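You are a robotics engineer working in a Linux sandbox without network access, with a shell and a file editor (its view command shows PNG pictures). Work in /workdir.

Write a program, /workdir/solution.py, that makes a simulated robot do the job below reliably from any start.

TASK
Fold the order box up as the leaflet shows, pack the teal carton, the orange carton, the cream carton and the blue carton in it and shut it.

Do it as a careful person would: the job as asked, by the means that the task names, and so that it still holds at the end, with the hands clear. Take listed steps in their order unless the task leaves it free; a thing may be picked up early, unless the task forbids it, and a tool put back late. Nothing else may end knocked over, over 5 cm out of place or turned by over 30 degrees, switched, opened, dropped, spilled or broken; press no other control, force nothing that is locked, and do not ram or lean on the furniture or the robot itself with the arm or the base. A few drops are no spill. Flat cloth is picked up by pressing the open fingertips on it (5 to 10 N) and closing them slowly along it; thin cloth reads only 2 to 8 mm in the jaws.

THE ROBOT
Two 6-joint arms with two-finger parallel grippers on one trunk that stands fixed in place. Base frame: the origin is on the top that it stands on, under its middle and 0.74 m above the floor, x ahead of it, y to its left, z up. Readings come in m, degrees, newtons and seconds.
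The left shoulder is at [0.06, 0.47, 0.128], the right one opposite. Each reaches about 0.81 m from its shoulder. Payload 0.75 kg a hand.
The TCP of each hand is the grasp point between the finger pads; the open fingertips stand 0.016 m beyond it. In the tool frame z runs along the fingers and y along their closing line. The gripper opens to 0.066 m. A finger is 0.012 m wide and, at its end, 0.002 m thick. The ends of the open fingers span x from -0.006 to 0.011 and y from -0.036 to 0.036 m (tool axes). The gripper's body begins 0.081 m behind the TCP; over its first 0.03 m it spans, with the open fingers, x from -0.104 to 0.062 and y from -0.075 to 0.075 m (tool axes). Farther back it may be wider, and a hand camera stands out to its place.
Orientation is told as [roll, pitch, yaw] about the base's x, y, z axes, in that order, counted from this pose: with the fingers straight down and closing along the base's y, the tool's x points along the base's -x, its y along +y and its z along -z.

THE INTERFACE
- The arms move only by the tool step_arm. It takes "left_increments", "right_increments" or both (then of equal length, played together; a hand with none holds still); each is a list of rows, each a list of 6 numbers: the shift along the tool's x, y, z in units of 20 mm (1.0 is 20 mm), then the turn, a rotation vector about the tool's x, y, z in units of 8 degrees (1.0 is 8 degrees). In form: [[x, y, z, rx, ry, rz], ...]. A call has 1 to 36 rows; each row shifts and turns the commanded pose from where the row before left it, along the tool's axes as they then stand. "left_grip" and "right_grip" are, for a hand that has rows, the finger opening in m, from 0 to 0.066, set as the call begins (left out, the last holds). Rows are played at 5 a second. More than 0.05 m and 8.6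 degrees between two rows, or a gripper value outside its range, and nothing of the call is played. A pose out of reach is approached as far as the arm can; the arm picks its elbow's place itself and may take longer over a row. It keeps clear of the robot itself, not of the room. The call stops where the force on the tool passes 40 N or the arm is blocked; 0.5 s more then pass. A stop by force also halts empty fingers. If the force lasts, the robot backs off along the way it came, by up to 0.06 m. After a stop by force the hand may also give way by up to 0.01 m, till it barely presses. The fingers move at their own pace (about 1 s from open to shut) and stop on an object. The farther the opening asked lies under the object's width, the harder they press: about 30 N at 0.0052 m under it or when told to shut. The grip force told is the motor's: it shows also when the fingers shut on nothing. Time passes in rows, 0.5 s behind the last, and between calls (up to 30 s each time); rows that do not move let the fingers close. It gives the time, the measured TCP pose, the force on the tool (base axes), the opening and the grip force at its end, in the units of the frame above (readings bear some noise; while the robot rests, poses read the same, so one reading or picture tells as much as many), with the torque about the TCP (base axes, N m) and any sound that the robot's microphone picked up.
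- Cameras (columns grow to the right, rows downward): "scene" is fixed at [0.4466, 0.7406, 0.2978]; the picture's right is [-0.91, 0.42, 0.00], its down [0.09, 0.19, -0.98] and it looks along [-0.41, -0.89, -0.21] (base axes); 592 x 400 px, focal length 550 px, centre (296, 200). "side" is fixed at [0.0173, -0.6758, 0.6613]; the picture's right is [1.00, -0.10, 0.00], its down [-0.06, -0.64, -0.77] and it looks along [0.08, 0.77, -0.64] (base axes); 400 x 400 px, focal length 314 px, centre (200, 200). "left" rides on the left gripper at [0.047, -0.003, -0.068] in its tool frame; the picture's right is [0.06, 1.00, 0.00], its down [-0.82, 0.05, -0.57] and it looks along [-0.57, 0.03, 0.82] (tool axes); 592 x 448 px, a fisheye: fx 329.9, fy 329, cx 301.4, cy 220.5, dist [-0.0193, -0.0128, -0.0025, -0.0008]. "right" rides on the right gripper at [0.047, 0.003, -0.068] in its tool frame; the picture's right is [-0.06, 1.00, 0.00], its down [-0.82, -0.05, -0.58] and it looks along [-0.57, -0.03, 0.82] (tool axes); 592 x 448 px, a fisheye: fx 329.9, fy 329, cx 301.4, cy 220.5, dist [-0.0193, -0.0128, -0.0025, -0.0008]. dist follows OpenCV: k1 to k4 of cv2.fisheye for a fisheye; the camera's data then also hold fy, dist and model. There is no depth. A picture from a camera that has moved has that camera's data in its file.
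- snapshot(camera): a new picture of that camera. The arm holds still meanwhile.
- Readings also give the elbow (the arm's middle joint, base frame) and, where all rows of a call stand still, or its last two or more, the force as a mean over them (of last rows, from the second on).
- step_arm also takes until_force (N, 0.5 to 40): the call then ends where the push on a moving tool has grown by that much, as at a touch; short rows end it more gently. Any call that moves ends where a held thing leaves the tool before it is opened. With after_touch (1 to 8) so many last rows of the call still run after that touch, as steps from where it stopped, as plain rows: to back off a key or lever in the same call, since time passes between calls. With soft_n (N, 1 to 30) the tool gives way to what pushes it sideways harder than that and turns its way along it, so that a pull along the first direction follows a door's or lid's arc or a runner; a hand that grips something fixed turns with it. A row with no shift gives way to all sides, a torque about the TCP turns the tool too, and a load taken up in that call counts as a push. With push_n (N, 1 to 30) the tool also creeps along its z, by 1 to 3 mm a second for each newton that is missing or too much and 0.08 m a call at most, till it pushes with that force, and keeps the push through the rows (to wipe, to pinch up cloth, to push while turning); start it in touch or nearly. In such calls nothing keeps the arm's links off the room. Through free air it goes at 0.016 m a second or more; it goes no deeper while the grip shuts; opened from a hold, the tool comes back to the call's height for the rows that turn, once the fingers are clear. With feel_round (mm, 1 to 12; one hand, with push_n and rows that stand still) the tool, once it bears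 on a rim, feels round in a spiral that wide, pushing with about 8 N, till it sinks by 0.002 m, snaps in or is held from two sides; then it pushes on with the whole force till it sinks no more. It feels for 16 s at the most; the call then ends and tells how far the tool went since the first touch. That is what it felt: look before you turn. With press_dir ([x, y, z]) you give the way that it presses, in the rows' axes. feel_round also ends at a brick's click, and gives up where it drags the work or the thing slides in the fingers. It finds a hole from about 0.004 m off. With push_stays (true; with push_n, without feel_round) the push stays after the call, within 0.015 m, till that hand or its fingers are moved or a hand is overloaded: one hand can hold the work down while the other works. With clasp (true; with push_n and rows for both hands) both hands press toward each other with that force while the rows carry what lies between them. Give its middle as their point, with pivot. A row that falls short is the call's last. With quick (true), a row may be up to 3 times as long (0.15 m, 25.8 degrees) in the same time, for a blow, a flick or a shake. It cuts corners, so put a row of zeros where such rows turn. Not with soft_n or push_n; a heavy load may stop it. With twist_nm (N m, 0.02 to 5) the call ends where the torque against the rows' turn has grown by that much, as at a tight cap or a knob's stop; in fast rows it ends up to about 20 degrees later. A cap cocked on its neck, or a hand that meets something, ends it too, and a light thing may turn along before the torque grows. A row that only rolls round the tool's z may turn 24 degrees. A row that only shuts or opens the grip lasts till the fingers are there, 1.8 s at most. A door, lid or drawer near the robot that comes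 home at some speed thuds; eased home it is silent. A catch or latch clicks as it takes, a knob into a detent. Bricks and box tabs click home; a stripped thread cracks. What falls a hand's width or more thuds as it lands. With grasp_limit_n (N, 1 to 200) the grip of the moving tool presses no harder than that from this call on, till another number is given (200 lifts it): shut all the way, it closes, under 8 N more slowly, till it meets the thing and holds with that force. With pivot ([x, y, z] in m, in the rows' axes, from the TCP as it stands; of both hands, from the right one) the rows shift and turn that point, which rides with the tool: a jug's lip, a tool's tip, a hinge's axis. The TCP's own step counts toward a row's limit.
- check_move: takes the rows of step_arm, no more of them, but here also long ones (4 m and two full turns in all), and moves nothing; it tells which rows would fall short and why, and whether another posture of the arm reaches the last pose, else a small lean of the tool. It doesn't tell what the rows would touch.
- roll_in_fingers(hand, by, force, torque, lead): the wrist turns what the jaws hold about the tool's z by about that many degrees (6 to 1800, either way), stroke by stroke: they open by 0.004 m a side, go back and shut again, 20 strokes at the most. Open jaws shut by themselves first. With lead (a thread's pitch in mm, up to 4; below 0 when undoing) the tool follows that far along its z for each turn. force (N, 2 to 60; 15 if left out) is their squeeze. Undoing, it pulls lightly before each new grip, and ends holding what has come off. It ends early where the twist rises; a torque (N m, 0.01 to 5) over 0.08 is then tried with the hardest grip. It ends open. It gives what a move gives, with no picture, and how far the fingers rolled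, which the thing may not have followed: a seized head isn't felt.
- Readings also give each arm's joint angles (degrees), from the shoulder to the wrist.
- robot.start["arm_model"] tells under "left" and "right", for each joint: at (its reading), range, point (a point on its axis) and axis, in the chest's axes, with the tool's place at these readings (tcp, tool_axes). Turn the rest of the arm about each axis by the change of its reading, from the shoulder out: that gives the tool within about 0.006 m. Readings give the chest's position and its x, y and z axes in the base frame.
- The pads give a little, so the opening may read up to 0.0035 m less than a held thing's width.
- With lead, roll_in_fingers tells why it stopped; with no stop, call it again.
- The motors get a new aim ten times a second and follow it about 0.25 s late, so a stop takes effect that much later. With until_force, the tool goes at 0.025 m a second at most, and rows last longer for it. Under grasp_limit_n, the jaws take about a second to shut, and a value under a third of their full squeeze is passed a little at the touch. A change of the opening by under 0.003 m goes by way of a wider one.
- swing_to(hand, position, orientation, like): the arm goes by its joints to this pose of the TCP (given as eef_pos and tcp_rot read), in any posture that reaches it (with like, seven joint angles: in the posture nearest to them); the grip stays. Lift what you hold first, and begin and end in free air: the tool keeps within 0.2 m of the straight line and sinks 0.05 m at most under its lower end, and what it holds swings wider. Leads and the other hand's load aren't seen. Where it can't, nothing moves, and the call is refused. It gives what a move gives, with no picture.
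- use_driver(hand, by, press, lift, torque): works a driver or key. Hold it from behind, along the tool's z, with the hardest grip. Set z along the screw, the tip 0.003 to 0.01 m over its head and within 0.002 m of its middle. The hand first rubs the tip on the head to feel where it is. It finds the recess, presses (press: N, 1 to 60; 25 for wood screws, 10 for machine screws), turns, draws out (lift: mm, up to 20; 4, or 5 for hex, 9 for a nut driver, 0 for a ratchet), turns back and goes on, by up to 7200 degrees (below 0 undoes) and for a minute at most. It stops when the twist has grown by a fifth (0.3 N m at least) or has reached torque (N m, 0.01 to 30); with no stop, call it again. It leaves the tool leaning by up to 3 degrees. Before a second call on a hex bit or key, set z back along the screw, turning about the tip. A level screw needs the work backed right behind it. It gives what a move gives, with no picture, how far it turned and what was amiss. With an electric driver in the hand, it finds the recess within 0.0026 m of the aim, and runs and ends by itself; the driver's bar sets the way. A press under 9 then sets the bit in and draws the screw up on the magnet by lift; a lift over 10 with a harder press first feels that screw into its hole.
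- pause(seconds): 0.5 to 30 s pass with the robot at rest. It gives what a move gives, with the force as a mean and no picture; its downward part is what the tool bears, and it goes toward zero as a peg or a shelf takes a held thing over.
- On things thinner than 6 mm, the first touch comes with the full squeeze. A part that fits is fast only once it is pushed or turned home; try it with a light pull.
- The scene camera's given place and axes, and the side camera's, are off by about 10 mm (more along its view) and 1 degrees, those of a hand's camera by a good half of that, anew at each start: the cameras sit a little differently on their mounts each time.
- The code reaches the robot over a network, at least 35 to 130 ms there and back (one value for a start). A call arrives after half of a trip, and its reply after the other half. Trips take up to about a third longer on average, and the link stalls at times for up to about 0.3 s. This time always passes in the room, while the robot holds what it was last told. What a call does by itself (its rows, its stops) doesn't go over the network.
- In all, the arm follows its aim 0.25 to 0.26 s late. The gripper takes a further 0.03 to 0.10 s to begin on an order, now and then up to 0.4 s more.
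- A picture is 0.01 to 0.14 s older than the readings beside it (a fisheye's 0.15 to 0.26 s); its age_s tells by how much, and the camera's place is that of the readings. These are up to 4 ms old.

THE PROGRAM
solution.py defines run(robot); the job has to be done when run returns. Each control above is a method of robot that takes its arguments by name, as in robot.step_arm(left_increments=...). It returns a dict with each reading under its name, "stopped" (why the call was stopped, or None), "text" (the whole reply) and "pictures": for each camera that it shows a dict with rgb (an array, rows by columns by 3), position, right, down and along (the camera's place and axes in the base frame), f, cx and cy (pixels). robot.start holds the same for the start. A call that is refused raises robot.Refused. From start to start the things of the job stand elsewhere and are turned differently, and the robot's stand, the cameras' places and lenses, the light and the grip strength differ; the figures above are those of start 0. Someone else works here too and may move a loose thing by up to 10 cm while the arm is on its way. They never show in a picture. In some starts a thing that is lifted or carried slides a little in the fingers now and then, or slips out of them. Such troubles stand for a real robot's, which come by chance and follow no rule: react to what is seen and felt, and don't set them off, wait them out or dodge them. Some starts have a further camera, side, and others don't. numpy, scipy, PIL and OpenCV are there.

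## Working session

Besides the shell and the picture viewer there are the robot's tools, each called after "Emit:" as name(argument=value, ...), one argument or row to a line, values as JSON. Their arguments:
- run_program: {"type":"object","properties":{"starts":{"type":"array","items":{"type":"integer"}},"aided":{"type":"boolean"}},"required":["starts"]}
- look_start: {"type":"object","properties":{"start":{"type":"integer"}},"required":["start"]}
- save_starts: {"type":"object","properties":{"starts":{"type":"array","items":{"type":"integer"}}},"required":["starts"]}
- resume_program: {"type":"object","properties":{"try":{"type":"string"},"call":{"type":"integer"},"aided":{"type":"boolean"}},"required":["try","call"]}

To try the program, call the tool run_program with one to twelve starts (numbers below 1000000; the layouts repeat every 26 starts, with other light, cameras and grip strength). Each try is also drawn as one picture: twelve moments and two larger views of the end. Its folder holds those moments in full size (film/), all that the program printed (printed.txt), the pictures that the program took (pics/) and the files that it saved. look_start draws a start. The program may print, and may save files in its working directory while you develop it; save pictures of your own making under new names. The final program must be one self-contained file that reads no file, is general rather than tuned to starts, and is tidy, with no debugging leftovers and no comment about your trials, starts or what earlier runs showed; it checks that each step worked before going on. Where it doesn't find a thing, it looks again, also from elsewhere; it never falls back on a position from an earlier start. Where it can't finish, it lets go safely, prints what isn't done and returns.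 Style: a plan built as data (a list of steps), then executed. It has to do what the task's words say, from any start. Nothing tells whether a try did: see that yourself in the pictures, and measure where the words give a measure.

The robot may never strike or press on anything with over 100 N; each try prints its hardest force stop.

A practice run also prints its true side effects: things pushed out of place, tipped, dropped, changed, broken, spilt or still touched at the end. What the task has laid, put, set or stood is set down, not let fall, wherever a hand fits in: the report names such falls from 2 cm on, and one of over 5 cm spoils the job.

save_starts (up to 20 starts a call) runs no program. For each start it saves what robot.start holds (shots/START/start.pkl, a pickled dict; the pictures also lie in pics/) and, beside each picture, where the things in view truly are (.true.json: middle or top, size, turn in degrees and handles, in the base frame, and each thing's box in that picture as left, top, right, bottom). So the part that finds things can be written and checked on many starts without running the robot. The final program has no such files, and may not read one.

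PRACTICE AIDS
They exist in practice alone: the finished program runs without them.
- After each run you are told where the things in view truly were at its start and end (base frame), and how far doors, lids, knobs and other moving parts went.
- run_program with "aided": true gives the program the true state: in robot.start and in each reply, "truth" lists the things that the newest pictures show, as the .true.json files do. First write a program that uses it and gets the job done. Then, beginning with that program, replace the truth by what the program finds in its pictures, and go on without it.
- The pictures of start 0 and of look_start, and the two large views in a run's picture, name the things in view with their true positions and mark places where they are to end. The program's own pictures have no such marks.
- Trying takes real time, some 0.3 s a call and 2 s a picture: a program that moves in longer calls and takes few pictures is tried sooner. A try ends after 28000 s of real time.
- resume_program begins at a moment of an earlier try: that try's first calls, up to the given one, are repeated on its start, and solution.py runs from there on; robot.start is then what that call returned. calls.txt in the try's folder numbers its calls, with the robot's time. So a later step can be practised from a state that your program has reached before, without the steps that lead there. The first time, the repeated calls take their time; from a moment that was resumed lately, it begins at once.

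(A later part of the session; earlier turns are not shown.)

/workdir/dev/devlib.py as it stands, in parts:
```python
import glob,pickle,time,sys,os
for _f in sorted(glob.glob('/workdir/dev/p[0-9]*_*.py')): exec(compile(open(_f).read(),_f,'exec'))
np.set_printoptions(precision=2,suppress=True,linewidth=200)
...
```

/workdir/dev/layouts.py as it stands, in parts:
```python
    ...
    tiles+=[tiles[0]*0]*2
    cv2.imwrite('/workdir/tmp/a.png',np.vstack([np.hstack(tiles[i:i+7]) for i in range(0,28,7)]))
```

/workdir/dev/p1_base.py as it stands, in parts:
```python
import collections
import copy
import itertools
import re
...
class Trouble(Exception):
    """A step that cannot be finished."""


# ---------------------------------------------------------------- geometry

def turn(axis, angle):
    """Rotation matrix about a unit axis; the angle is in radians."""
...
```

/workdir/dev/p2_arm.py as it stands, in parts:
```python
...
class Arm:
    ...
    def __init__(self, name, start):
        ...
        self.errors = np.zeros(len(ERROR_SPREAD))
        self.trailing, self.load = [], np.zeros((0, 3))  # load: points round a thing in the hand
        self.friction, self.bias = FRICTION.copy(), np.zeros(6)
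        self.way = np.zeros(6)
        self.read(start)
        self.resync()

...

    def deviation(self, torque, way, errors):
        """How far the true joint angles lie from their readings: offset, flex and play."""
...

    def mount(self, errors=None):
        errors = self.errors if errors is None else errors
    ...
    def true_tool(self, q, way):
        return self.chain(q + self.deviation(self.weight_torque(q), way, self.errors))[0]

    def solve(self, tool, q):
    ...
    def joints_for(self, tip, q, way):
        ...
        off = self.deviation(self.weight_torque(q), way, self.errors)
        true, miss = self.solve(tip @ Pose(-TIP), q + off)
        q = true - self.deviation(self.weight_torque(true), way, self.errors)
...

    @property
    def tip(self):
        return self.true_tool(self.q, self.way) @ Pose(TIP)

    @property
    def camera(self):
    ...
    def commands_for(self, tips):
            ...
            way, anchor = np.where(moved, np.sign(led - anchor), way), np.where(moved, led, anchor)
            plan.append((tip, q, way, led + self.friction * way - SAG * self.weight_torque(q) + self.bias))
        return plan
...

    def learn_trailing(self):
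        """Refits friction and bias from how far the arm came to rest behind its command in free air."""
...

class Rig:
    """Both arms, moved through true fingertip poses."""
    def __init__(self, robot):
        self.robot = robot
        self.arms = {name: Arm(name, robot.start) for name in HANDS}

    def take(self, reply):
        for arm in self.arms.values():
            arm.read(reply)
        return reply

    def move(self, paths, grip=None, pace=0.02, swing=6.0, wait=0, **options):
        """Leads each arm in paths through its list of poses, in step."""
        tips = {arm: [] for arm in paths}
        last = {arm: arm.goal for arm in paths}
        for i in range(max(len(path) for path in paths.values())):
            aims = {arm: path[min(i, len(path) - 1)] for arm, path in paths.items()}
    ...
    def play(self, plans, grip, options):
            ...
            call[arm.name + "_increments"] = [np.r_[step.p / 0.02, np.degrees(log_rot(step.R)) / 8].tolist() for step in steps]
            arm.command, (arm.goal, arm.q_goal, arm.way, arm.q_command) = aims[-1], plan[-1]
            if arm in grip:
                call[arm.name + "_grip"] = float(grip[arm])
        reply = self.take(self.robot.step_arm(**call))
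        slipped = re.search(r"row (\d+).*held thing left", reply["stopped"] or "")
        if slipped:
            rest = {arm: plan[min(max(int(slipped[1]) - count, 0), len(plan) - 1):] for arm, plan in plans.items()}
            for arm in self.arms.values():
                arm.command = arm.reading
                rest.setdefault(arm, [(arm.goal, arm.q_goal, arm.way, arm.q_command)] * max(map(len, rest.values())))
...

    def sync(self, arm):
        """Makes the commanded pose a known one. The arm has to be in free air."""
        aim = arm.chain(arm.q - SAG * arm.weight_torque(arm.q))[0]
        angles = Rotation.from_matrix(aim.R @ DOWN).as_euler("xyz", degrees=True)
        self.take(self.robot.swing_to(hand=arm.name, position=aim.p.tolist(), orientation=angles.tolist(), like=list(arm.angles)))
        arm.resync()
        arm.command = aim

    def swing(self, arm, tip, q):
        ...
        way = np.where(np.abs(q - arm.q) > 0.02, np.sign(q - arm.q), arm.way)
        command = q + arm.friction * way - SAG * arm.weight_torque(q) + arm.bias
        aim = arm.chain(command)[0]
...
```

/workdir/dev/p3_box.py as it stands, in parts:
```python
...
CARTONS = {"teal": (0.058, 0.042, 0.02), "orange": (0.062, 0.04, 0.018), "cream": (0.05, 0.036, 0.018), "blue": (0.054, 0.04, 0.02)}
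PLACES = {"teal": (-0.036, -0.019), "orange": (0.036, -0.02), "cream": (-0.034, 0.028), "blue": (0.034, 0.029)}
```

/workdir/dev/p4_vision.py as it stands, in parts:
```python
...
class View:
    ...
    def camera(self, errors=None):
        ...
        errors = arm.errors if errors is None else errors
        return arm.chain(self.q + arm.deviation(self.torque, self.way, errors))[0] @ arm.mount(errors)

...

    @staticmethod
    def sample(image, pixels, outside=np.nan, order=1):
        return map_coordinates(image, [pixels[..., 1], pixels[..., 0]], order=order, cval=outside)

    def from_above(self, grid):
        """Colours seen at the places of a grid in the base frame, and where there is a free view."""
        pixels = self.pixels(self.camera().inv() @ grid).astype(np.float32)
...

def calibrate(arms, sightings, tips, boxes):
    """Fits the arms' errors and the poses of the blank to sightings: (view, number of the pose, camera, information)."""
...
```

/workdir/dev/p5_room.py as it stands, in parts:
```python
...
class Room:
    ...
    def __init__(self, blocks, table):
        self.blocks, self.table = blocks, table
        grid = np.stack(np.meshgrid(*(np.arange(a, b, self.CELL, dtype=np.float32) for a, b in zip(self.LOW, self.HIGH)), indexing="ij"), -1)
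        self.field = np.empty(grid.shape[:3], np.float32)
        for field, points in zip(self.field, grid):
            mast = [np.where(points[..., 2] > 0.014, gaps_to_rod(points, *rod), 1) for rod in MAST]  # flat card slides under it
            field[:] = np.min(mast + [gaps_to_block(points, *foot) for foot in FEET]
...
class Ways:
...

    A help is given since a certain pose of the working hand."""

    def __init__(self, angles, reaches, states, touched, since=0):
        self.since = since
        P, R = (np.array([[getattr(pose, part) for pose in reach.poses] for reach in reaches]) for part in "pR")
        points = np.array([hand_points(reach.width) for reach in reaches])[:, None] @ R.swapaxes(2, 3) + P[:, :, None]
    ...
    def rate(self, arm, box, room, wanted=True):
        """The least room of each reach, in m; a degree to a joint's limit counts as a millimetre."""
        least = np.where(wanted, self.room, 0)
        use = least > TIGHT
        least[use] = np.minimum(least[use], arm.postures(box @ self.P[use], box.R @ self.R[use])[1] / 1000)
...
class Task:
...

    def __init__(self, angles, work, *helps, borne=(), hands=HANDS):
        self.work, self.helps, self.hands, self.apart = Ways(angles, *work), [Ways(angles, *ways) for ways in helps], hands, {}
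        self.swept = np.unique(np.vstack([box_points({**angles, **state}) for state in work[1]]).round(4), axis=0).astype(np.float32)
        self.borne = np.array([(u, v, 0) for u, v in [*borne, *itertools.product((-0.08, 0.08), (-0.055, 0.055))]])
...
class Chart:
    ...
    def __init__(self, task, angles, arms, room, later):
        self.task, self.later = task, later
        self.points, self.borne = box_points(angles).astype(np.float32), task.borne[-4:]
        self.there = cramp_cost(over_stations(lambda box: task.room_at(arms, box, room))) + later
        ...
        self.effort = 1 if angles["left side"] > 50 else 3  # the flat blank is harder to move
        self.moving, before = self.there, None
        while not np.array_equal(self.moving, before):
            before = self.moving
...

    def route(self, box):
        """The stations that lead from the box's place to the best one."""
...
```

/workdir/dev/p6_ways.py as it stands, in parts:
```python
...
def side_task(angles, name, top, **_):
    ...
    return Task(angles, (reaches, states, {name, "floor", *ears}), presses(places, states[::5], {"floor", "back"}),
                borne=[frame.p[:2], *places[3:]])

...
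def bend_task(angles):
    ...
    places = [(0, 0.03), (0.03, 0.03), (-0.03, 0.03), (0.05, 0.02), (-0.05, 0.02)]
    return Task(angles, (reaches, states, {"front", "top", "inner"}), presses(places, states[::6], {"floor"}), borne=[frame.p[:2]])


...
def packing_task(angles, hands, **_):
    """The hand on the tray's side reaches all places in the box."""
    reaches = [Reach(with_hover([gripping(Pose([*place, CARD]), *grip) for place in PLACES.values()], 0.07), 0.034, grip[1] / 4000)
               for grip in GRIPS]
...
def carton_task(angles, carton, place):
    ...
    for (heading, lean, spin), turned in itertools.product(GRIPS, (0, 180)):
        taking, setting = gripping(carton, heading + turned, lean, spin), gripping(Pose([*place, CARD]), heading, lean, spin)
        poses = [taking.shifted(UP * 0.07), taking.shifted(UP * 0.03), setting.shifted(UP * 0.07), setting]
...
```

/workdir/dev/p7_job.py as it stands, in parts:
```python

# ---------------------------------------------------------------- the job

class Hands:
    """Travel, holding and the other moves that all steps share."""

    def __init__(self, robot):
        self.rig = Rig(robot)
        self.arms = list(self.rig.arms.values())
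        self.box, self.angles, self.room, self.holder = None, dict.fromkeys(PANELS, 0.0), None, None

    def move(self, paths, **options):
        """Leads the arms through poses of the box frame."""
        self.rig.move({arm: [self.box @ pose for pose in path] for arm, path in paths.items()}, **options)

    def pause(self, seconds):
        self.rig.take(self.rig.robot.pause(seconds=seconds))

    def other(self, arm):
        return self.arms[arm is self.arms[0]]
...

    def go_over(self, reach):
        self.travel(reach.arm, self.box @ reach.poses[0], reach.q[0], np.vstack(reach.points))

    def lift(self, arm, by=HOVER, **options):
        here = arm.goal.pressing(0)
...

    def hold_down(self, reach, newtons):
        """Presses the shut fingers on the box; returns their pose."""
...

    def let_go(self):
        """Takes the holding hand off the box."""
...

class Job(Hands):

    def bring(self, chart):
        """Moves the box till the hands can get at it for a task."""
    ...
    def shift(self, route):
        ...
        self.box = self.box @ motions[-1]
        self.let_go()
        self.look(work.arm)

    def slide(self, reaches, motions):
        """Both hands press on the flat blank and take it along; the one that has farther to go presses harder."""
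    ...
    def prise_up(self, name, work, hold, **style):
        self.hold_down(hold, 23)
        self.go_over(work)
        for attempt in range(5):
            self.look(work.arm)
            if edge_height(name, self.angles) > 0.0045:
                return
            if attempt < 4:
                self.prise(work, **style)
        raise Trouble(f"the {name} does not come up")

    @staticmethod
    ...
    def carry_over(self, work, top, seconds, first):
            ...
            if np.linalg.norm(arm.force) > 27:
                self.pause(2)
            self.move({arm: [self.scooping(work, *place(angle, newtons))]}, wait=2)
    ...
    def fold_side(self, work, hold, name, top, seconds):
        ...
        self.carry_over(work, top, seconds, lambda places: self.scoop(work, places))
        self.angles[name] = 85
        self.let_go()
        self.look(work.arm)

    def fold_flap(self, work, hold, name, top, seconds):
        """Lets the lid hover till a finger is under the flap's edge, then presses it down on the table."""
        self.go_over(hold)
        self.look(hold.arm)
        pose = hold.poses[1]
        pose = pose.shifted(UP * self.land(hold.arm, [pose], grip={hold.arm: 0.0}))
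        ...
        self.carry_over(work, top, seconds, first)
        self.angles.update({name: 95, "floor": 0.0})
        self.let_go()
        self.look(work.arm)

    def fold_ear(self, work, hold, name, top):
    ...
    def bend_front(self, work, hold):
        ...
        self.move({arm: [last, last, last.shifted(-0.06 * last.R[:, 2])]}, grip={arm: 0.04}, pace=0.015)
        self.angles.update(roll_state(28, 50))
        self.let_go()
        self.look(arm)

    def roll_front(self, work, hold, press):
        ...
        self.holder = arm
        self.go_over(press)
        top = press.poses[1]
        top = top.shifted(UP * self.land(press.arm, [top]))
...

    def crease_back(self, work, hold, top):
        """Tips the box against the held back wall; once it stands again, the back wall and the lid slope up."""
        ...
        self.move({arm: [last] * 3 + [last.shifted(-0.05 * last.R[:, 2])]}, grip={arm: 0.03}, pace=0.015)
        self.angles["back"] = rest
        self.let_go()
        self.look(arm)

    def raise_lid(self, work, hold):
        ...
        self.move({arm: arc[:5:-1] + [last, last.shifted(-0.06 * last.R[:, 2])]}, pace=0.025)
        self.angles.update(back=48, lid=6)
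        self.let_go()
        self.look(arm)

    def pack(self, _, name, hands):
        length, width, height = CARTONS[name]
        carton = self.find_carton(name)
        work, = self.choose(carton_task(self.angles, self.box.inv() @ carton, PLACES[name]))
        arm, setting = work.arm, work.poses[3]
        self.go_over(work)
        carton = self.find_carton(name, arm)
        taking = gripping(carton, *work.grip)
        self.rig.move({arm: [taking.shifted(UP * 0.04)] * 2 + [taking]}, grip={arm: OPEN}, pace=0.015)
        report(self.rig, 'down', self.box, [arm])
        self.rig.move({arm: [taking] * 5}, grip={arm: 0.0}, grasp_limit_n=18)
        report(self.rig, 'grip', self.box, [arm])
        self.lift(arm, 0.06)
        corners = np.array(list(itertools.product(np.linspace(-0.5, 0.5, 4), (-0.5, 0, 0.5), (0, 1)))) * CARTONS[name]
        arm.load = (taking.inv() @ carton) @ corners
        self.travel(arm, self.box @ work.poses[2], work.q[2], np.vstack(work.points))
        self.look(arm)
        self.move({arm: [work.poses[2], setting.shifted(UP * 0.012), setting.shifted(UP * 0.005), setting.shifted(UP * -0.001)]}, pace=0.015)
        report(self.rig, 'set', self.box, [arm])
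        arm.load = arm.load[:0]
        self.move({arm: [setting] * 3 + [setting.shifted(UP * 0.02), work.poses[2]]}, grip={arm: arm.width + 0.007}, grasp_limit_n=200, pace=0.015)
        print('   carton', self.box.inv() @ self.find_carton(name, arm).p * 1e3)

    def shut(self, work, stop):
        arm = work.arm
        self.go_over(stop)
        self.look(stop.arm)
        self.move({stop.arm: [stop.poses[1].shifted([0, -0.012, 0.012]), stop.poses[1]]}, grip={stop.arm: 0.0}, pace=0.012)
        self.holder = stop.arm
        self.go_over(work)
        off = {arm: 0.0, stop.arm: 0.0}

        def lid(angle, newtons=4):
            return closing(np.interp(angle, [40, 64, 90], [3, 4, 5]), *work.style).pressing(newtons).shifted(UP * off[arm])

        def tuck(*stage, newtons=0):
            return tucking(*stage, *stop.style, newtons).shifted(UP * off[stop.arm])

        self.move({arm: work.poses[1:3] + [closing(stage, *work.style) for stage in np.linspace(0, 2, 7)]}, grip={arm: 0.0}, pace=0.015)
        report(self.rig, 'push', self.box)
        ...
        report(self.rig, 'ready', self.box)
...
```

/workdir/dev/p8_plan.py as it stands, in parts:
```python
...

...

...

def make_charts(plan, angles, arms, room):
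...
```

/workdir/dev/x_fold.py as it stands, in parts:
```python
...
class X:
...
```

```bash
cd /workdir; mkdir -p old/c9; cp dev/p*_*.py dev/devlib.py dev/fake.py old/c9/; python3 - <<'E'
import sys; sys.path.insert(0,'tmp'); from ed import *
f='dev/p2_arm.py'
sub(f,'''        self.trailing, self.load = [], np.zeros((0, 3))  # load: points round a thing in the hand
        self.friction, self.bias = FRICTION.copy(), np.zeros(6)
        self.way = np.zeros(6)
''','''        self.trailing, self.doubt = TRAILING.copy(), np.array([np.diag(row ** 2) for row in TRAILING_SPREAD])
        self.way, self.load = np.zeros(6), np.zeros((0, 3))  # way: how each joint moved last; load: points round a thing in the hand
''')
between(f,'    def deviation(','    def mount(','''    @staticmethod
    def deviation(torque, way, errors):
        """How far the true joint angles lie from their readings: offset, flex and play."""
        return errors[:6] + errors[12:18] * torque - errors[18:24] * way

''')
sub(f,'''        return self.chain(q + self.deviation(self.weight_torque(q), way, self.errors))[0]
''','''        return self.chain(q + self.deviation(self.weight_torque(q), way, self.errors))[0].shifted(self.errors[24:])
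''')
sub(f,"self.solve(tip @ Pose(-TIP), q + off)","self.solve(tip.shifted(-self.errors[24:]) @ Pose(-TIP), q + off)")
sub(f,"led + self.friction * way - SAG * self.weight_torque(q) + self.bias))","led + self.lead(q, way)))")
between(f,'    def learn_trailing(','class Rig:','''    def causes(self, q, way):
        torque = self.weight_torque(q)
        return np.c_[way, way * np.abs(torque), torque, np.ones(6)]

    def lead(self, q, way):
        """How far the command has to be ahead of the joints, for their friction and their sag."""
        return (self.trailing * self.causes(q, way)).sum(axis=1)

    def learn_trailing(self):
        """Updates the lead from how far the arm has come to rest behind its command in free air."""
        self.doubt[:, 3, 3] += np.radians(0.06) ** 2
        causes = self.causes(self.q, self.way)
        spread = np.einsum("ijk,ik->ij", self.doubt, causes)
        gain = spread / ((spread * causes).sum(axis=1) + np.radians(0.22) ** 2)[:, None]
        self.trailing += gain * np.clip(self.q_command - self.q - self.lead(self.q, self.way), -0.015, 0.015)[:, None]
        self.doubt -= gain[:, :, None] * spread[:, None]


# For each joint: friction, friction per N m, sag per N m and a constant.
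TRAILING = np.radians([[0.28, 0, 0, 0], [0.3, 0.05, -0.12, 0], [0.38, 0.03, -0.14, 0], [0.12, 0, -0.3, 0], [0.12, 0, 0, 0], [0.28, 0, 0, 0]])
TRAILING_SPREAD = np.radians([[0.12, 0.02, sag, 0.2] for sag in (0, 0.05, 0.06, 0.2, 0.2, 0)])
STIFFNESS = np.array([95.0, 250.0, 240.0, 70.0, 80.0, 40.0])  # N m per radian
# Joint offsets, the camera's shift and turn on its mount, flex per N m, play, and the shift of the arm's foot.
ERROR_SPREAD = np.r_[np.radians([1.0, 1.0, 1.0, 2.0, 2.0, 2.0]), [0.005] * 3, np.radians([0.7] * 3),
                     np.radians([0.01, 0.05, 0.1, 0.4, 0.4, 0.1]), np.radians([0.1, 0.05, 0.05, 0.15, 0.15, 0.15]), [0.002] * 3]


''')
sub(f,'''        aim = arm.chain(arm.q - SAG * arm.weight_torque(arm.q))[0]
''','''        command = arm.q + arm.lead(arm.q, np.zeros(6))
        aim = arm.chain(command)[0]
''')
sub(f,"        arm.command = aim\n","        arm.command, arm.q_command = aim, command\n")
sub(f,"command = q + arm.friction * way - SAG * arm.weight_torque(q) + arm.bias","command = q + arm.lead(q, way)")
sub(f,'''    @property
    def camera(self):
        return self.true_tool(self.q, self.way) @ self.mount()

''','')
f='dev/p4_vision.py'
sub(f,"errors))[0] @ arm.mount(errors)","errors))[0].shifted(errors[24:]) @ arm.mount(errors)")
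f='dev/p3_box.py'
between(f,'PLACES =',None,'''PLACES = {name: Pose([u, v, CARD], rot_z(90)) for name, u, v in (
    ("teal", -0.037, -0.024), ("orange", 0.037, -0.022), ("cream", 0.037, 0.0398), ("blue", -0.037, 0.0378))}
''')
f='dev/p5_room.py'
sub(f,'''    A help is given since a certain pose of the working hand."""

    def __init__(self, angles, reaches, states, touched, since=0):
        self.since = since
''','''    A help is given since a certain pose of the working hand. Both hands may have to bear a push in some direction."""

    def __init__(self, angles, push, reaches, states, touched, since=0):
        self.push, self.since = push, since
''')
sub(f,'''        least = np.where(wanted, self.room, 0)
''','''        lever = np.abs((box @ self.P[:, 1] - arm.shoulder) @ np.cross(UP, box.R @ self.push))  # the first joint is the softest
        least = np.where(wanted, np.minimum(self.room, (0.47 - lever) / 7), 0)
''')
sub(f,'''borne=(), hands=HANDS):
        self.work, self.helps, self.hands, self.apart = Ways(angles, *work), [Ways(angles, *ways) for ways in helps], hands, {}
''','''borne=(), hands=HANDS, push=(0, 0, 0)):
        self.work, *self.helps = (Ways(angles, push, *ways) for ways in (work, *helps))
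        self.hands, self.apart = hands, {}
''')
between(f,'        grid = np.stack(np.meshgrid(*(np.arange(a, b, self.CELL','            mast = [','''        xs, ys, zs = (np.arange(a, b, self.CELL) for a, b in zip(self.LOW, self.HIGH))
        self.field = np.empty((len(xs), len(ys), len(zs)), np.float32)
        for field, x in zip(self.field, xs):
            points = np.stack(np.broadcast_arrays(x, ys[:, None], zs), axis=-1)
''')
f='dev/p6_ways.py'
sub(f,"borne=[frame.p[:2], *places[3:]])","borne=[frame.p[:2], *places[3:]], push=frame.R[:, 0])")
sub(f,'''presses(places, states[::6], {"floor"}), borne=[frame.p[:2]])''','''presses(places, states[::6], {"floor"}),
                borne=[frame.p[:2]], push=frame.R[:, 0])''')
sub(f,"gripping(Pose([*place, CARD]), *grip) for place","gripping(place, *grip) for place")
sub(f,"gripping(Pose([*place, CARD]), heading, lean, spin)","gripping(place, heading, lean, spin)")
E
cd /workdir; for n in 24 0; do OMP_NUM_THREADS=1 timeout 550 python3 dev/fake.py $n > tmp/f$n.txt 2>&1 & done; wait; cat tmp/f24.txt tmp/f0.txt
```

```text
24 charts 110.791016028
total 563 
   ->(14,10,-70)n3 toll0/400 flsu:20 frsu:13 
   ->(16,12,-130)n10 toll1/0 trfei:19 trbei:20 tlbei:17 tlfei:20 
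   ->(32,-4,10)n21 toll1/0 bfwu:14 riwiis:20 cbw:20 ffu:17 flwu:20 
   ->(32,-4,40)n3 toll0/0 frwu:20 rl:7 ptc:20 poc:20 pcc:20 pbc:20 sl:20
0 charts 74.455536407
total 171 
   ->(20,-14,100)n2 toll0/0 flsu:20 frsu:15 trfei:18 trbei:18 tlbei:12 tlfei:18 
   ->(20,-18,40)n6 toll0/0 bfwu:20 
   ->(20,-18,80)n4 toll0/0 riwiis:20 
   ->(4,-18,-60)n14 toll0/0 cbw:20 ffu:20 flwu:20 frwu:18 rl:7 
   ->(18,-6,-10)n7 toll0/0 ptc:19 poc:19 pcc:19 pbc:19 sl:20
```

```bash
cd /workdir
git status >/dev/null 2>&1 || echo nogit; grep -n "friction\|SAG\|\.bias\|\.camera\b" dev/p*_*.py dev/devlib.py dev/fake.py | cut -c1-160; diff <(cat old/c9/p7_job.py) dev/p7_job.py | head
```

```text
nogit
dev/p2_arm.py:131:        """Joint commands that lead the fingertips through poses, ahead by the friction and the sag."""
dev/p2_arm.py:150:        """How far the command has to be ahead of the joints, for their friction and their sag."""
dev/p2_arm.py:163:# For each joint: friction, friction per N m, sag per N m and a constant.
dev/p4_vision.py:43:        pixels = self.pixels(self.camera().inv() @ grid).astype(np.float32)
dev/p4_vision.py:104:        near = np.linalg.norm(grid - view.camera().p, axis=2) < 0.7
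dev/p4_vision.py:125:    camera = box.inv() @ view.camera()
dev/p4_vision.py:171:            model = poses[number].inv() @ view.camera(errors[view.arm])
dev/p7_job.py:164:        """Presses a finger pad against a flat panel's edge and lifts it by friction, till the crease gives.
```

```bash
cd /workdir; grep -h "heard" runs/046_start24/printed.txt | head -3; python3 - <<'E'
import sys; sys.path.insert(0,'tmp'); from ed import *
f='dev/p2_arm.py'
sub(f,'''        self.arms = {name: Arm(name, robot.start) for name in HANDS}

    def take(self, reply):
''','''        self.arms = {name: Arm(name, robot.start) for name in HANDS}
        self.clicks = 0

    def call(self, control, **arguments):
        try:
            return getattr(self.robot, control)(**arguments)
        except self.robot.Refused as refusal:
            raise Trouble(f"the robot refuses: {refusal}") from None

    def take(self, reply):
        self.clicks += reply["text"].count("click")
''')
sub(f,"self.take(self.robot.step_arm(**call))",'self.take(self.call("step_arm", **call))')
sub(f,"        if slipped:\n","        if slipped and not any(len(arm.load) for arm in plans):\n")
sub(f,'''            arm.command, (arm.goal, arm.q_goal, arm.way, arm.q_command) = aims[-1], plan[-1]
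            if arm in grip:
                call[arm.name + "_grip"] = float(grip[arm])
        reply = self.take(self.call("step_arm", **call))
''','''            if arm in grip:
                call[arm.name + "_grip"] = float(grip[arm])
        reply = self.call("step_arm", **call)
        for arm, plan in plans.items():
            arm.goal, arm.q_goal, arm.way, arm.q_command = plan[-1]
            arm.command = arm.chain(arm.q_command)[0]
        self.take(reply)
''')
between(f,'    def sync(self, arm):',None,'''    def swing_to(self, arm, command):
        """Sends an arm through free air to a joint command; from then on, its commanded pose is a known one."""
        aim = arm.chain(command)[0]
        angles = Rotation.from_matrix(aim.R @ DOWN).as_euler("xyz", degrees=True)
        reply = self.take(self.call("swing_to", hand=arm.name, position=aim.p.tolist(), orientation=angles.tolist(),
                                    like=np.insert(np.degrees(command), 2, 0).tolist()))
        if reply["stopped"] or np.abs(arm.q - command).max() > 0.2:
            for each in self.arms.values():
                each.resync()
            raise Trouble(f"the {arm.name} arm did not arrive: {reply['stopped']}")
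        arm.command, arm.q_command = aim, command

    def sync(self, arm):
        arm.resync()
        self.swing_to(arm, arm.q + arm.lead(arm.q, np.zeros(6)))

    def swing(self, arm, tip, q):
        """Goes by the joints to a fingertip pose, in the posture nearest to q."""
        q = arm.joints_for(tip, q, arm.way)
        way = np.where(np.abs(q - arm.q) > 0.02, np.sign(q - arm.q), arm.way)
        self.swing_to(arm, q + arm.lead(q, way))
        arm.goal, arm.q_goal, arm.way = tip, q, way

    def pause(self, seconds):
        self.take(self.call("pause", seconds=seconds))

    def picture(self, camera):
        return self.call("snapshot", camera=camera)["pictures"][camera]
''')

f='dev/p4_vision.py'
between(f,'def calibrate(',None,'''def calibrate(arms, sightings, tips, box):
    """Fits the arms' errors and the pose of the blank to sightings: (view, camera, information). Also gives their misses."""
    count = len(ERROR_SPREAD)
    floor = np.diag(np.r_[[0.0005] * 3, np.radians([0.12] * 3)] ** 2)
    weights = [np.linalg.cholesky(np.linalg.inv(0.5 * np.linalg.inv(info) + floor)).T for *_, info in sightings]

    def unpack(x):
        errors = dict(zip(arms, x[:-3].reshape(-1, count) * ERROR_SPREAD))
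        return errors, on_table(*(np.r_[box.p[:2], box.yaw] + x[-3:] * [0.01, 0.01, 2]))

    def misses(x):
        errors, blank = unpack(x)
        rows = []
        for (view, camera, _), weight in zip(sightings, weights):
            model = blank.inv() @ view.camera(errors[view.arm])
            rows.append(weight @ np.r_[model.p - camera.p, log_rot(model.R @ camera.R.T)])
        rows += [(arm.mount(errors[arm]) @ np.median(tips[arm], axis=0) - TIP - [0, 0, 0.0003]) / 0.0004 for arm in arms if tips[arm]]
        return np.concatenate(rows + [x[:-3]])

    first = np.concatenate([arm.errors / ERROR_SPREAD for arm in arms] + [np.zeros(3)])
    fit = least_squares(misses, first, loss="soft_l1", f_scale=2.0, max_nfev=8)
    errors, blank = unpack(fit.x)
    for arm in arms:
        arm.errors = errors[arm]
        arm.goal = arm.true_tool(arm.q_goal, arm.way) @ Pose(TIP)
    return blank, np.abs(fit.fun[:6 * len(sightings)]).reshape(-1, 6).max(axis=1)
''')

f='dev/p5_room.py'
sub(f,"self.task, self.later = task, later\n","self.task, self.later = task, later.copy()\n")
sub(f,'''        self.moving, before = self.there, None
''','''        self.spread()

    def spread(self):
        """Works out the cost from each station on, with and without moving the box first."""
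        self.moving, before = self.there, None
''')
sub(f,'''    def route(self, box):''','''    def avoid(self, box):
        """Makes a place at which the task has failed, and those round it, dear."""
        cells = np.ix_(*(np.arange(i - 1, i + 2) % size for i, size in zip(cell_of(box), self.there.shape)))
        self.there[cells] += 300
        self.later[cells] += 300
        self.spread()

    def route(self, box):''')

f='dev/p7_job.py'
sub(f,'''    def pause(self, seconds):
        self.rig.take(self.rig.robot.pause(seconds=seconds))

''','')
s=open(f).read().replace('self.pause(','self.rig.pause(');open(f,'w').write(s)
sub(f,'''        self.box, self.angles, self.room, self.holder = None, dict.fromkeys(PANELS, 0.0), None, None
''','''        self.box, self.angles, self.cartons, self.room, self.holder = None, dict.fromkeys(PANELS, 0.0), {}, None, None
''')
# split the classes
s=open(f).read()
i=s.index('    def go_over(self, reach):');j=s.index('    def lift(');k=s.index('    def hold_down(');m=s.index('    def let_go(');n=s.index('class Job(Hands):')
hands=s[:i]+s[j:k]+s[m:n].rstrip()+'''

    def withdraw(self, arm):
        """Takes a hand back along its fingers from whatever it touches."""
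        here = arm.tip
        if arm.width < 0.015 and len(arm.load):
            arm.load = arm.load[:0]
        if arm.width > 0.0008 and not len(arm.load):
            with contextlib.suppress(Trouble):
                self.rig.move({arm: [here] * 2}, grip={arm: min(arm.width + 0.01, OPEN)}, grasp_limit_n=200)
        for away in (0.02 * UP - 0.05 * here.R[:, 2], 0.06 * UP, 0.02 * UP) if here.p[2] < 0.12 else ():
            with contextlib.suppress(Trouble):
                self.rig.move({arm: [here, here.shifted(away)]})
                break
        self.rig.sync(arm)
'''
job='''

# ---------------------------------------------------------------- the job

class Job(Eyes):
    """The steps of the job."""

    def go_over(self, reach):
        """Brings a hand to where its reach begins and makes sure that the box is still there."""
        self.travel(reach.arm, self.box @ reach.poses[0], reach.q[0], np.vstack(reach.points))
        expected = self.box
        self.look([reach.arm])
        if np.any(np.greater(expected.gap(self.box), (0.014, 6))):
            raise Moved("the box is not where it was")

'''+s[k:m]+s[n+len('class Job(Hands):\n\n'):]
open('dev/p7_hands.py','w').write(hands.replace('------- the job','------- the hands'))
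open('dev/p9_job.py','w').write(job)
import os; os.remove(f); os.rename('dev/p8_plan.py','dev/p9_plan.py')
f='dev/p1_base.py'
sub(f,'import copy\n','import contextlib\nimport copy\n')
sub(f,'''    """A step that cannot be finished."""
''','''    """A step that cannot be finished."""


class Moved(Trouble):
    """A thing that is no longer where a step was planned for it."""
''')

f='dev/p9_job.py'
sub(f,'''        self.let_go()
        self.look(work.arm)

    def slide(''','''        self.let_go()
        self.look(self.arms if helps else [work.arm])

    def slide(''')
sub(f,'''        for attempt in range(5):
            self.look(work.arm)
            if edge_height(name, self.angles) > 0.0045:
                return
            if attempt < 4:
                self.prise(work, **style)
        raise Trouble(f"the {name} does not come up")
''','''        for _ in range(4):
            if edge_height(name, self.angles) < 0.0045:
                self.prise(work, **style)
                self.look([work.arm], [name] if "side" in name else ["front", "top", "inner"])
        if edge_height(name, self.angles) < 0.0045:
            raise Trouble(f"the {name} does not come up")
''')
sub(f,'''        self.angles[name] = 85
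        self.let_go()
        self.look(work.arm)
''','')
sub(f,'''        self.go_over(hold)
        self.look(hold.arm)
''','''        self.go_over(hold)
''')
sub(f,'''        self.angles.update({name: 95, "floor": 0.0})
        self.let_go()
        self.look(work.arm)
''','')
sub(f,'''        self.angles[name] = 85
        self.let_go()
        self.look(arm)
''','')
sub(f,'''        self.angles.update(roll_state(28, 50))
        self.let_go()
        self.look(arm)
''','')
sub(f,'''        self.angles["back"] = rest
        self.let_go()
        self.look(arm)
''','')
sub(f,'''        self.angles.update(back=48, lid=6)
        self.let_go()
        self.look(arm)
''','')
s=open(f).read().replace('''        self.go_over(work)
        self.look(arm)
''','''        self.go_over(work)
''');open(f,'w').write(s)
between(f,"        self.go_over(press)\n","    def crease_back(",'''        self.travel(press.arm, self.box @ press.poses[0], press.q[0])
        top, clicks = press.poses[1], self.rig.clicks
        top, low = top.shifted(UP * (self.land(press.arm, [top]) - 0.002)), home.shifted(UP * -0.002).pressing(6)
        report(self.rig, 'landed', self.box)
        self.move({press.arm: [top.pressing(27)], arm: [low]}, wait=1)
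        report(self.rig, 'press', self.box)
        for limit in (10, 6):
            self.move({arm: [low] * 3}, grip={arm: 0.0}, grasp_limit_n=limit)
            report(self.rig, f'limit {limit}', self.box)
        if self.rig.clicks < clicks + 2:
            self.move({press.arm: [top.shifted(UP * -0.0015).pressing(30)]}, wait=2)
            report(self.rig, 'press', self.box)
        self.move({arm: [home] * 2}, grip={arm: 0.016}, grasp_limit_n=200)
        report(self.rig, 'open', self.box)
        self.lift(press.arm)
        self.move({arm: [home, home, home.shifted(UP * 0.07)]}, grip={arm: 0.035}, pace=0.015)
        self.holder = None

''')
between(f,"    def pack(self","        self.move({stop.arm: [stop.poses[1].shifted([0, -0.012",'''    def pack(self, _, name, hands):
        expected = self.cartons.get(name) or self.find_carton(name)
        work, = self.choose(carton_task(self.angles, self.box.inv() @ expected, PLACES[name]))
        arm = work.arm
        self.travel(arm, self.box @ work.poses[0], work.q[0], np.vstack(work.points))
        if arm.width < OPEN - 0.002:
            self.rig.move({arm: [arm.goal] * 2}, grip={arm: OPEN})
        carton = self.find_carton(name, arm)
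        if np.any(np.greater(expected.gap(carton), (0.025, 20))):
            raise Moved(f"the {name} carton is not where it was")
        self.taking = gripping(carton, *work.grip)
        self.rig.move({arm: [self.taking.shifted(UP * 0.04), self.taking]}, pace=0.015)
        report(self.rig, 'down', self.box, [arm])
        self.rig.move({arm: [self.taking] * 5}, grip={arm: 0.0}, grasp_limit_n=18)
        report(self.rig, 'grip', self.box, [arm])
        del self.cartons[name]
        if abs(arm.width + 0.001 - CARTONS[name][1]) > 0.005:
            raise Trouble(f"the fingers have missed the {name} carton")
        corners = np.array(list(itertools.product(np.linspace(-0.5, 0.5, 4), (-0.5, 0, 0.5), (0, 1)))) * CARTONS[name]
        arm.load = (self.taking.inv() @ carton) @ corners
        setting = work.poses[3] @ Pose(-(arm.tip.inv() @ self.taking.p) * [1, 0, 1])
        self.lift(arm, 0.06)
        self.travel(arm, self.box @ work.poses[2], work.q[2], np.vstack(work.points))
        self.look([arm])
        inward = [0, -0.3 * PLACES[name].p[1], 0]
        self.move({arm: [setting.shifted(UP * z + inward) for z in (0.065, 0.028)] + [setting.shifted(UP * 0.026)]}, pace=0.015, wait=1)
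        self.put_down(arm, (self.box @ setting).shifted((arm.goal.p - arm.tip.p) * [0.7, 0.7, 0]))
        self.cartons[name] = self.box @ PLACES[name]
        print('   carton', self.box.inv() @ self.find_carton(name, arm).p * 1e3)
        self.find_carton(name, arm)

    def put_down(self, arm, pose):
        self.rig.move({arm: [pose.shifted(UP * z) for z in (0.016, 0.008, 0.003, -0.001)]}, pace=0.015)
        report(self.rig, 'set', self.box, [arm])
        arm.load = arm.load[:0]
        self.rig.move({arm: [pose] * 3 + [pose.shifted(UP * z) for z in (0.02, 0.07)]},
                      grip={arm: min(arm.width + 0.008, OPEN)}, grasp_limit_n=200, pace=0.015)

    def shut(self, work, stop):
        """Pushes the lid over, tucks its flap in with the flank of the other hand, and presses it down till it is level."""
        arm = work.arm
        self.go_over(stop)
''')
between(f,"        for stage, newtons in zip(TUCKING[1:]",None,'''        for stage, newtons in zip(TUCKING[1:], (1, 3, 3.5)):
            self.move({stop.arm: [tuck(*stage, newtons=newtons)]}, pace=0.008)
            report(self.rig, 'tuck', self.box)
        v, z, lean = TUCKING[-1]
        for angle, back in ((69, 0), (74, 0), (79, 0.006)):
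            self.move({arm: [lid(angle, 7)], stop.arm: [tuck(v - back, z, lean, newtons=3.5)]}, pace=0.006)
            report(self.rig, f'tuck {angle}', self.box)
        pose = lid(80, 5)
        self.move({arm: [pose], stop.arm: [tuck(v - 0.04, z + 0.004, lean)]}, pace=0.008)
        report(self.rig, 'out', self.box)
        for _ in range(7):
            high = arm.tip.p[2] - work.poses[-1].p[2]
            if high > 0.0006:
                pose = pose.shifted(-UP * np.clip(high, 0.0015, 0.003))
                self.move({arm: [pose]}, wait=1)
                report(self.rig, f'push {high*1e3:.1f}', self.box, [arm])
        self.rig.pause(3)
        self.move({arm: [lid(90, 0).shifted(UP * 0.015), lid(90, 0).shifted([0, 0.06, 0.09])], stop.arm: [stop.poses[0]]})
        self.holder = None

    def recover(self, step):
        """Takes the hands off the box, puts a carton back where it was taken, and looks how things stand."""
        self.holder, self.angles["floor"] = None, 0.0
        for arm in sorted(self.arms, key=lambda arm: arm.goal.push[2], reverse=True):
            self.withdraw(arm)
        for arm in self.arms:
            if len(arm.load):
                above = self.taking.shifted(UP * 0.06)
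                self.travel(arm, above, arm.joints_along(above)[0])
                self.put_down(arm, self.taking)
        self.look(self.arms, step.result)

    def is_done(self, step):
        name = step.settings.get("name")
        if name in CARTONS:
            return name in self.cartons and np.all(np.abs(self.box.inv() @ self.cartons[name].p) < [0.08, 0.055, 0.03])
        return all(sum(self.angles[name] for name in names.split(" + ")) >= least for names, least in step.least.items())

    def do(self, step, chart):
        """Does a step and checks it. After a failure it is tried again, then also with the box at another place."""
        failures = 0
        for _ in range(8):
            try:
                self.bring(chart)
                getattr(self, step.action)(*self.choose(chart.task), **step.settings)
                self.angles.update(step.result, floor=0.0)
                if self.holder:
                    self.let_go()
                if step.result:
                    self.look(self.arms, step.result)
                failures += 1
            except Trouble as trouble:
                print(f"{step.words}: {trouble}")
                self.recover(step)
                failures += not isinstance(trouble, Moved)
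            self.say(step.words)
            if self.is_done(step):
                return
            if failures >= 2:
                chart.avoid(self.box)
            if failures >= 5:
                break
        raise Trouble("it does not work")
''')
open('dev/p8_eyes.py','w').write('''

# ---------------------------------------------------------------- the eyes

# Places (x, y to the arm's side, z) and headings from which the hands' cameras see the whole work place.
OVERVIEWS = [(0.2, 0.25, 0.22, 0), (0.27, 0.24, 0.25, -30), (0.19, 0.27, 0.25, 35)]
# Places (u, v, z), headings, leans and spins from which they look at the flat blank to learn the arms' errors.
SIGHTINGS = [(0.15, 0.02, 0.1, 0, 0, 0), (0.17, 0, 0.06, 0, 30, 0), (0.16, 0.01, 0.1, 0, 30, 70), (0.15, -0.03, 0.1, 0, 0, -50),
             (0.16, 0.04, 0.1, 0, 30, -70), (0.16, 0.03, 0.12, 0, -10, 40)]


class Eyes(Hands):
    """Finding things and keeping track of them."""

    def views(self, arms):
        """Pictures of hand cameras, taken once the arms have come to rest."""
        self.rig.pause(0.5)
        for arm in arms:
            if arm is not self.holder:
                arm.learn_trailing()
        return [View(self.rig.picture(arm.name), arm) for arm in arms]

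    @staticmethod
    def lookout(arm, x, y, z, heading):
        side = np.sign(arm.shoulder[1])
        return Pose([x, y * side, z], hand_rot((heading - 90) * side))

    def survey(self):
        """Finds the flat blank and what stands round it, and learns the arms' errors."""
        for arm in self.arms:
            self.rig.sync(arm)
        for overview in OVERVIEWS:
            self.rig.move({arm: [self.lookout(arm, *overview)] for arm in self.arms}, grip=dict.fromkeys(self.arms, OPEN), pace=0.03)
            views = self.views(self.arms)
            self.box = find_blank(views)
            if self.box and self.learn_errors(views):
                self.find_room(views)
                return
        raise Trouble("the flat order box is not to be seen")

    def learn_errors(self, views):
        """Looks at the blank from many sides; tells whether these sightings agree."""
        sightings, tips = [], {arm: [] for arm in self.arms}

        def add(views):
            for view in views:
                fit, tip = fit_flat(view, self.box), fingertips_in_camera(view)
                sightings.extend([(view, *fit)] if fit else [])
                tips[view.arm].extend([tip] if tip is not None else [])

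        add(views)
        self.box, _ = calibrate(self.arms, sightings, tips, self.box)
        middle = np.clip((0.21 - self.box.p[0]) / self.box.R[0, 1], -0.05, 0.1)
        for u, v, z, heading, lean, spin in SIGHTINGS:
            sides = {arm: np.sign((self.box.inv() @ arm.shoulder)[0]) for arm in self.arms}
            try:
                self.move({arm: [Pose([side * u, middle + v, z], hand_rot(90 + (90 + heading) * side, lean, spin * side))]
                           for arm, side in sides.items()}, pace=0.03)
                add(self.views(self.arms))
            except Trouble as trouble:
                print('   skipped', trouble)
                for arm in self.arms:
                    self.rig.sync(arm)
        self.box, misses = calibrate(self.arms, sightings, tips, self.box)
        print('   misses', misses, np.array([s[0].share for s in sightings]))
        agreeing = [view.arm for (view, *_), miss in zip(sightings, misses) if miss < 5]
        return all(agreeing.count(arm) >= 5 and tips[arm] for arm in self.arms)
''')
f='dev/p9_plan.py'
between(f,'Step = coll','def make_charts','''Step = collections.namedtuple("Step", "words task action settings result least")


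def make_plan(packer):
    """The steps: their names, how the hands can do them, what they do, the angles that they leave and the least that will do."""
    plan = [Step(f"fold the {side} side up", side_task, "fold_side", dict(name=f"{side} side", top=152, seconds=8),
                 {f"{side} side": 90, f"{side} front ear": -32, f"{side} back ear": -32}, {f"{side} side": 84})
            for side in ("left", "right")]
    plan += [Step(f"turn the {ear} in", ear_task, "fold_ear", dict(name=ear, top=160), {ear: 86}, {ear: 72})
             for ear in ("right front ear", "right back ear", "left back ear", "left front ear")]
    plan += [Step("bend the front wall up", bend_task, "bend_front", {}, roll_state(24, 42), {"top + inner": 26}),
             Step("roll the inner wall into its slots", roll_task, "roll_front", {},
                  {**roll_state(90, 180), "left side": 90, "right side": 90}, {"front": 82, "top + inner": 165}),
             Step("crease the back wall", tipping_task, "crease_back", dict(top=33), {"back": 11}, {"back": 5})]
    plan += [Step(f"fold the {name} up", flap_task, "fold_flap", dict(name=name, top=top, seconds=seconds), {name: rest}, {name: least})
             for name, top, seconds, rest, least in (("flap", 116, 1, 60, 48), ("left wing", 160, 6, 90, 82), ("right wing", 160, 6, 90, 82))]
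    plan += [Step("raise the lid", raising_task, "raise_lid", {}, {"back": 48, "lid": 6}, {"back": 30})]
    plan += [Step(f"pack the {name} carton", packing_task, "pack", dict(name=name, hands=[packer]), {}, {}) for name in CARTONS]
    plan += [Step("shut the lid", shut_task, "shut", {}, {"back": 90, "lid": 90, "flap": 88}, {"back": 80, "back + lid": 175})]
    return plan


''')
E
cat dev/p7_hands.py | tail -50; ls dev/p*
```

```text
  !! 194 ['heard: click, click']

    def travel(self, arm, tip, q, needs=None):
        """Swings an arm to a pose of the base frame. The other arm makes way for this, and for the points needed afterward."""
        other = self.other(arm)
        stops = self.find_way(arm, tip, q)
        crowded = needs is not None and gap_between(needs, self.points_of(other)) < 0.014
        if (crowded or not stops) and needs is not None and other is not self.holder:
            self.park(other)
            stops = self.find_way(arm, tip, q)
        if not stops:
            raise Trouble(f"the {arm.name} arm finds no free way")
        for stop in stops:
            self.rig.swing(arm, *stop)

    def park(self, arm):
        tip = parking_place(arm)
        if arm.goal.gap(tip)[0] > 0.01:
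            self.travel(arm, tip, arm.joints_along(tip)[0])

    def lift(self, arm, by=HOVER, **options):
        here = arm.goal.pressing(0)
        self.rig.move({arm: [here, here.shifted(UP * by)]}, pace=0.03, **options)

    def land(self, arm, path, **options):
        """Comes down gently on the last pose of a path; returns how much higher than that it has come to rest."""
        end = path[-1]
        self.move({arm: path[:-1] + [end.shifted(UP * z) for z in (0.016, 0.008, 0.004, 0.001)] + [end.shifted(UP * -0.002).pressing(1)]},
                  pace=0.015, **options)
        return arm.tip.p[2] - (self.box @ end).p[2]

    def let_go(self):
        """Takes the holding hand off the box."""
        arm, self.holder = self.holder, None
        if arm.width > 0.0008:
            self.rig.move({arm: [arm.goal.pressing(0)] * 2}, grip={arm: 0.03})
        self.lift(arm)

    def withdraw(self, arm):
        """Takes a hand back along its fingers from whatever it touches."""
        here = arm.tip
        if arm.width < 0.015 and len(arm.load):
            arm.load = arm.load[:0]
        if arm.width > 0.0008 and not len(arm.load):
            with contextlib.suppress(Trouble):
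                self.rig.move({arm: [here] * 2}, grip={arm: min(arm.width + 0.01, OPEN)}, grasp_limit_n=200)
        for away in (0.02 * UP - 0.05 * here.R[:, 2], 0.06 * UP, 0.02 * UP) if here.p[2] < 0.12 else ():
            with contextlib.suppress(Trouble):
                self.rig.move({arm: [here, here.shifted(away)]})
                break
        self.rig.sync(arm)
dev/p1_base.py
dev/p2_arm.py
dev/p3_box.py
dev/p4_vision.py
dev/p5_room.py
dev/p6_ways.py
dev/p7_hands.py
dev/p8_eyes.py
dev/p9_job.py
dev/p9_plan.py
dev/plot.py
dev/pr.sh
dev/probe_fit.py
dev/probe_fit2.py
```

```bash
cd /workdir; cat > tmp/ov.py <<'E'
import sys; sys.path.insert(0,'/workdir/dev')
import devlib; from devlib import *
def mk(d,n):
    a=Arm(d['name'],pickle.load(open(f'shots/{n}/start.pkl','rb')));a.q,a.way,a.width=d['q'],d['way'],d['width'];return a
def loadS(n):
    S,arms,box=pickle.load(open(f'runs/047_start{n}/survey.pkl','rb'));V=[]
    for cam,pic,d,tr in S:
        a=mk(d,n);a.errors=np.r_[arms[cam]['errors'][:18],np.zeros(9)];V.append(View(pic,a))
    return V,box,S[-1][3]
if __name__=='__main__':
    rows=[]
    for n in (0,2,3,4,6):
        V,box,T=loadS(n);xs=np.arange(.7,-.45,-.004);ys=np.arange(.5,-.5,-.004)
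        G=np.stack([*np.meshgrid(xs,ys,indexing='ij'),np.zeros((len(xs),len(ys)))],-1)
        col=[]
        for v in V[:2]:
            c,free=v.from_above(G);im=np.ascontiguousarray((c*np.where(free,1,.3)[...,None])[...,::-1].astype(np.uint8))
            for x in np.arange(-.4,.7,.1): r=int((.7-x)/.004);im[r,::12]=(0,255,255);cv2.putText(im,f'{x:.1f}',(0,r),0,.3,(0,255,255))
            cv2.putText(im,str(n),(200,15),0,.5,(0,255,0));col.append(im)
        col.append(cv2.resize(V[0].rgb[::-1,::-1,::-1].astype(np.uint8),(250,190),interpolation=cv2.INTER_AREA))
        rows.append(np.vstack(col))
    cv2.imwrite('tmp/a.png',np.hstack(rows))
E
python3 tmp/ov.py
```

```text
(no output)
```

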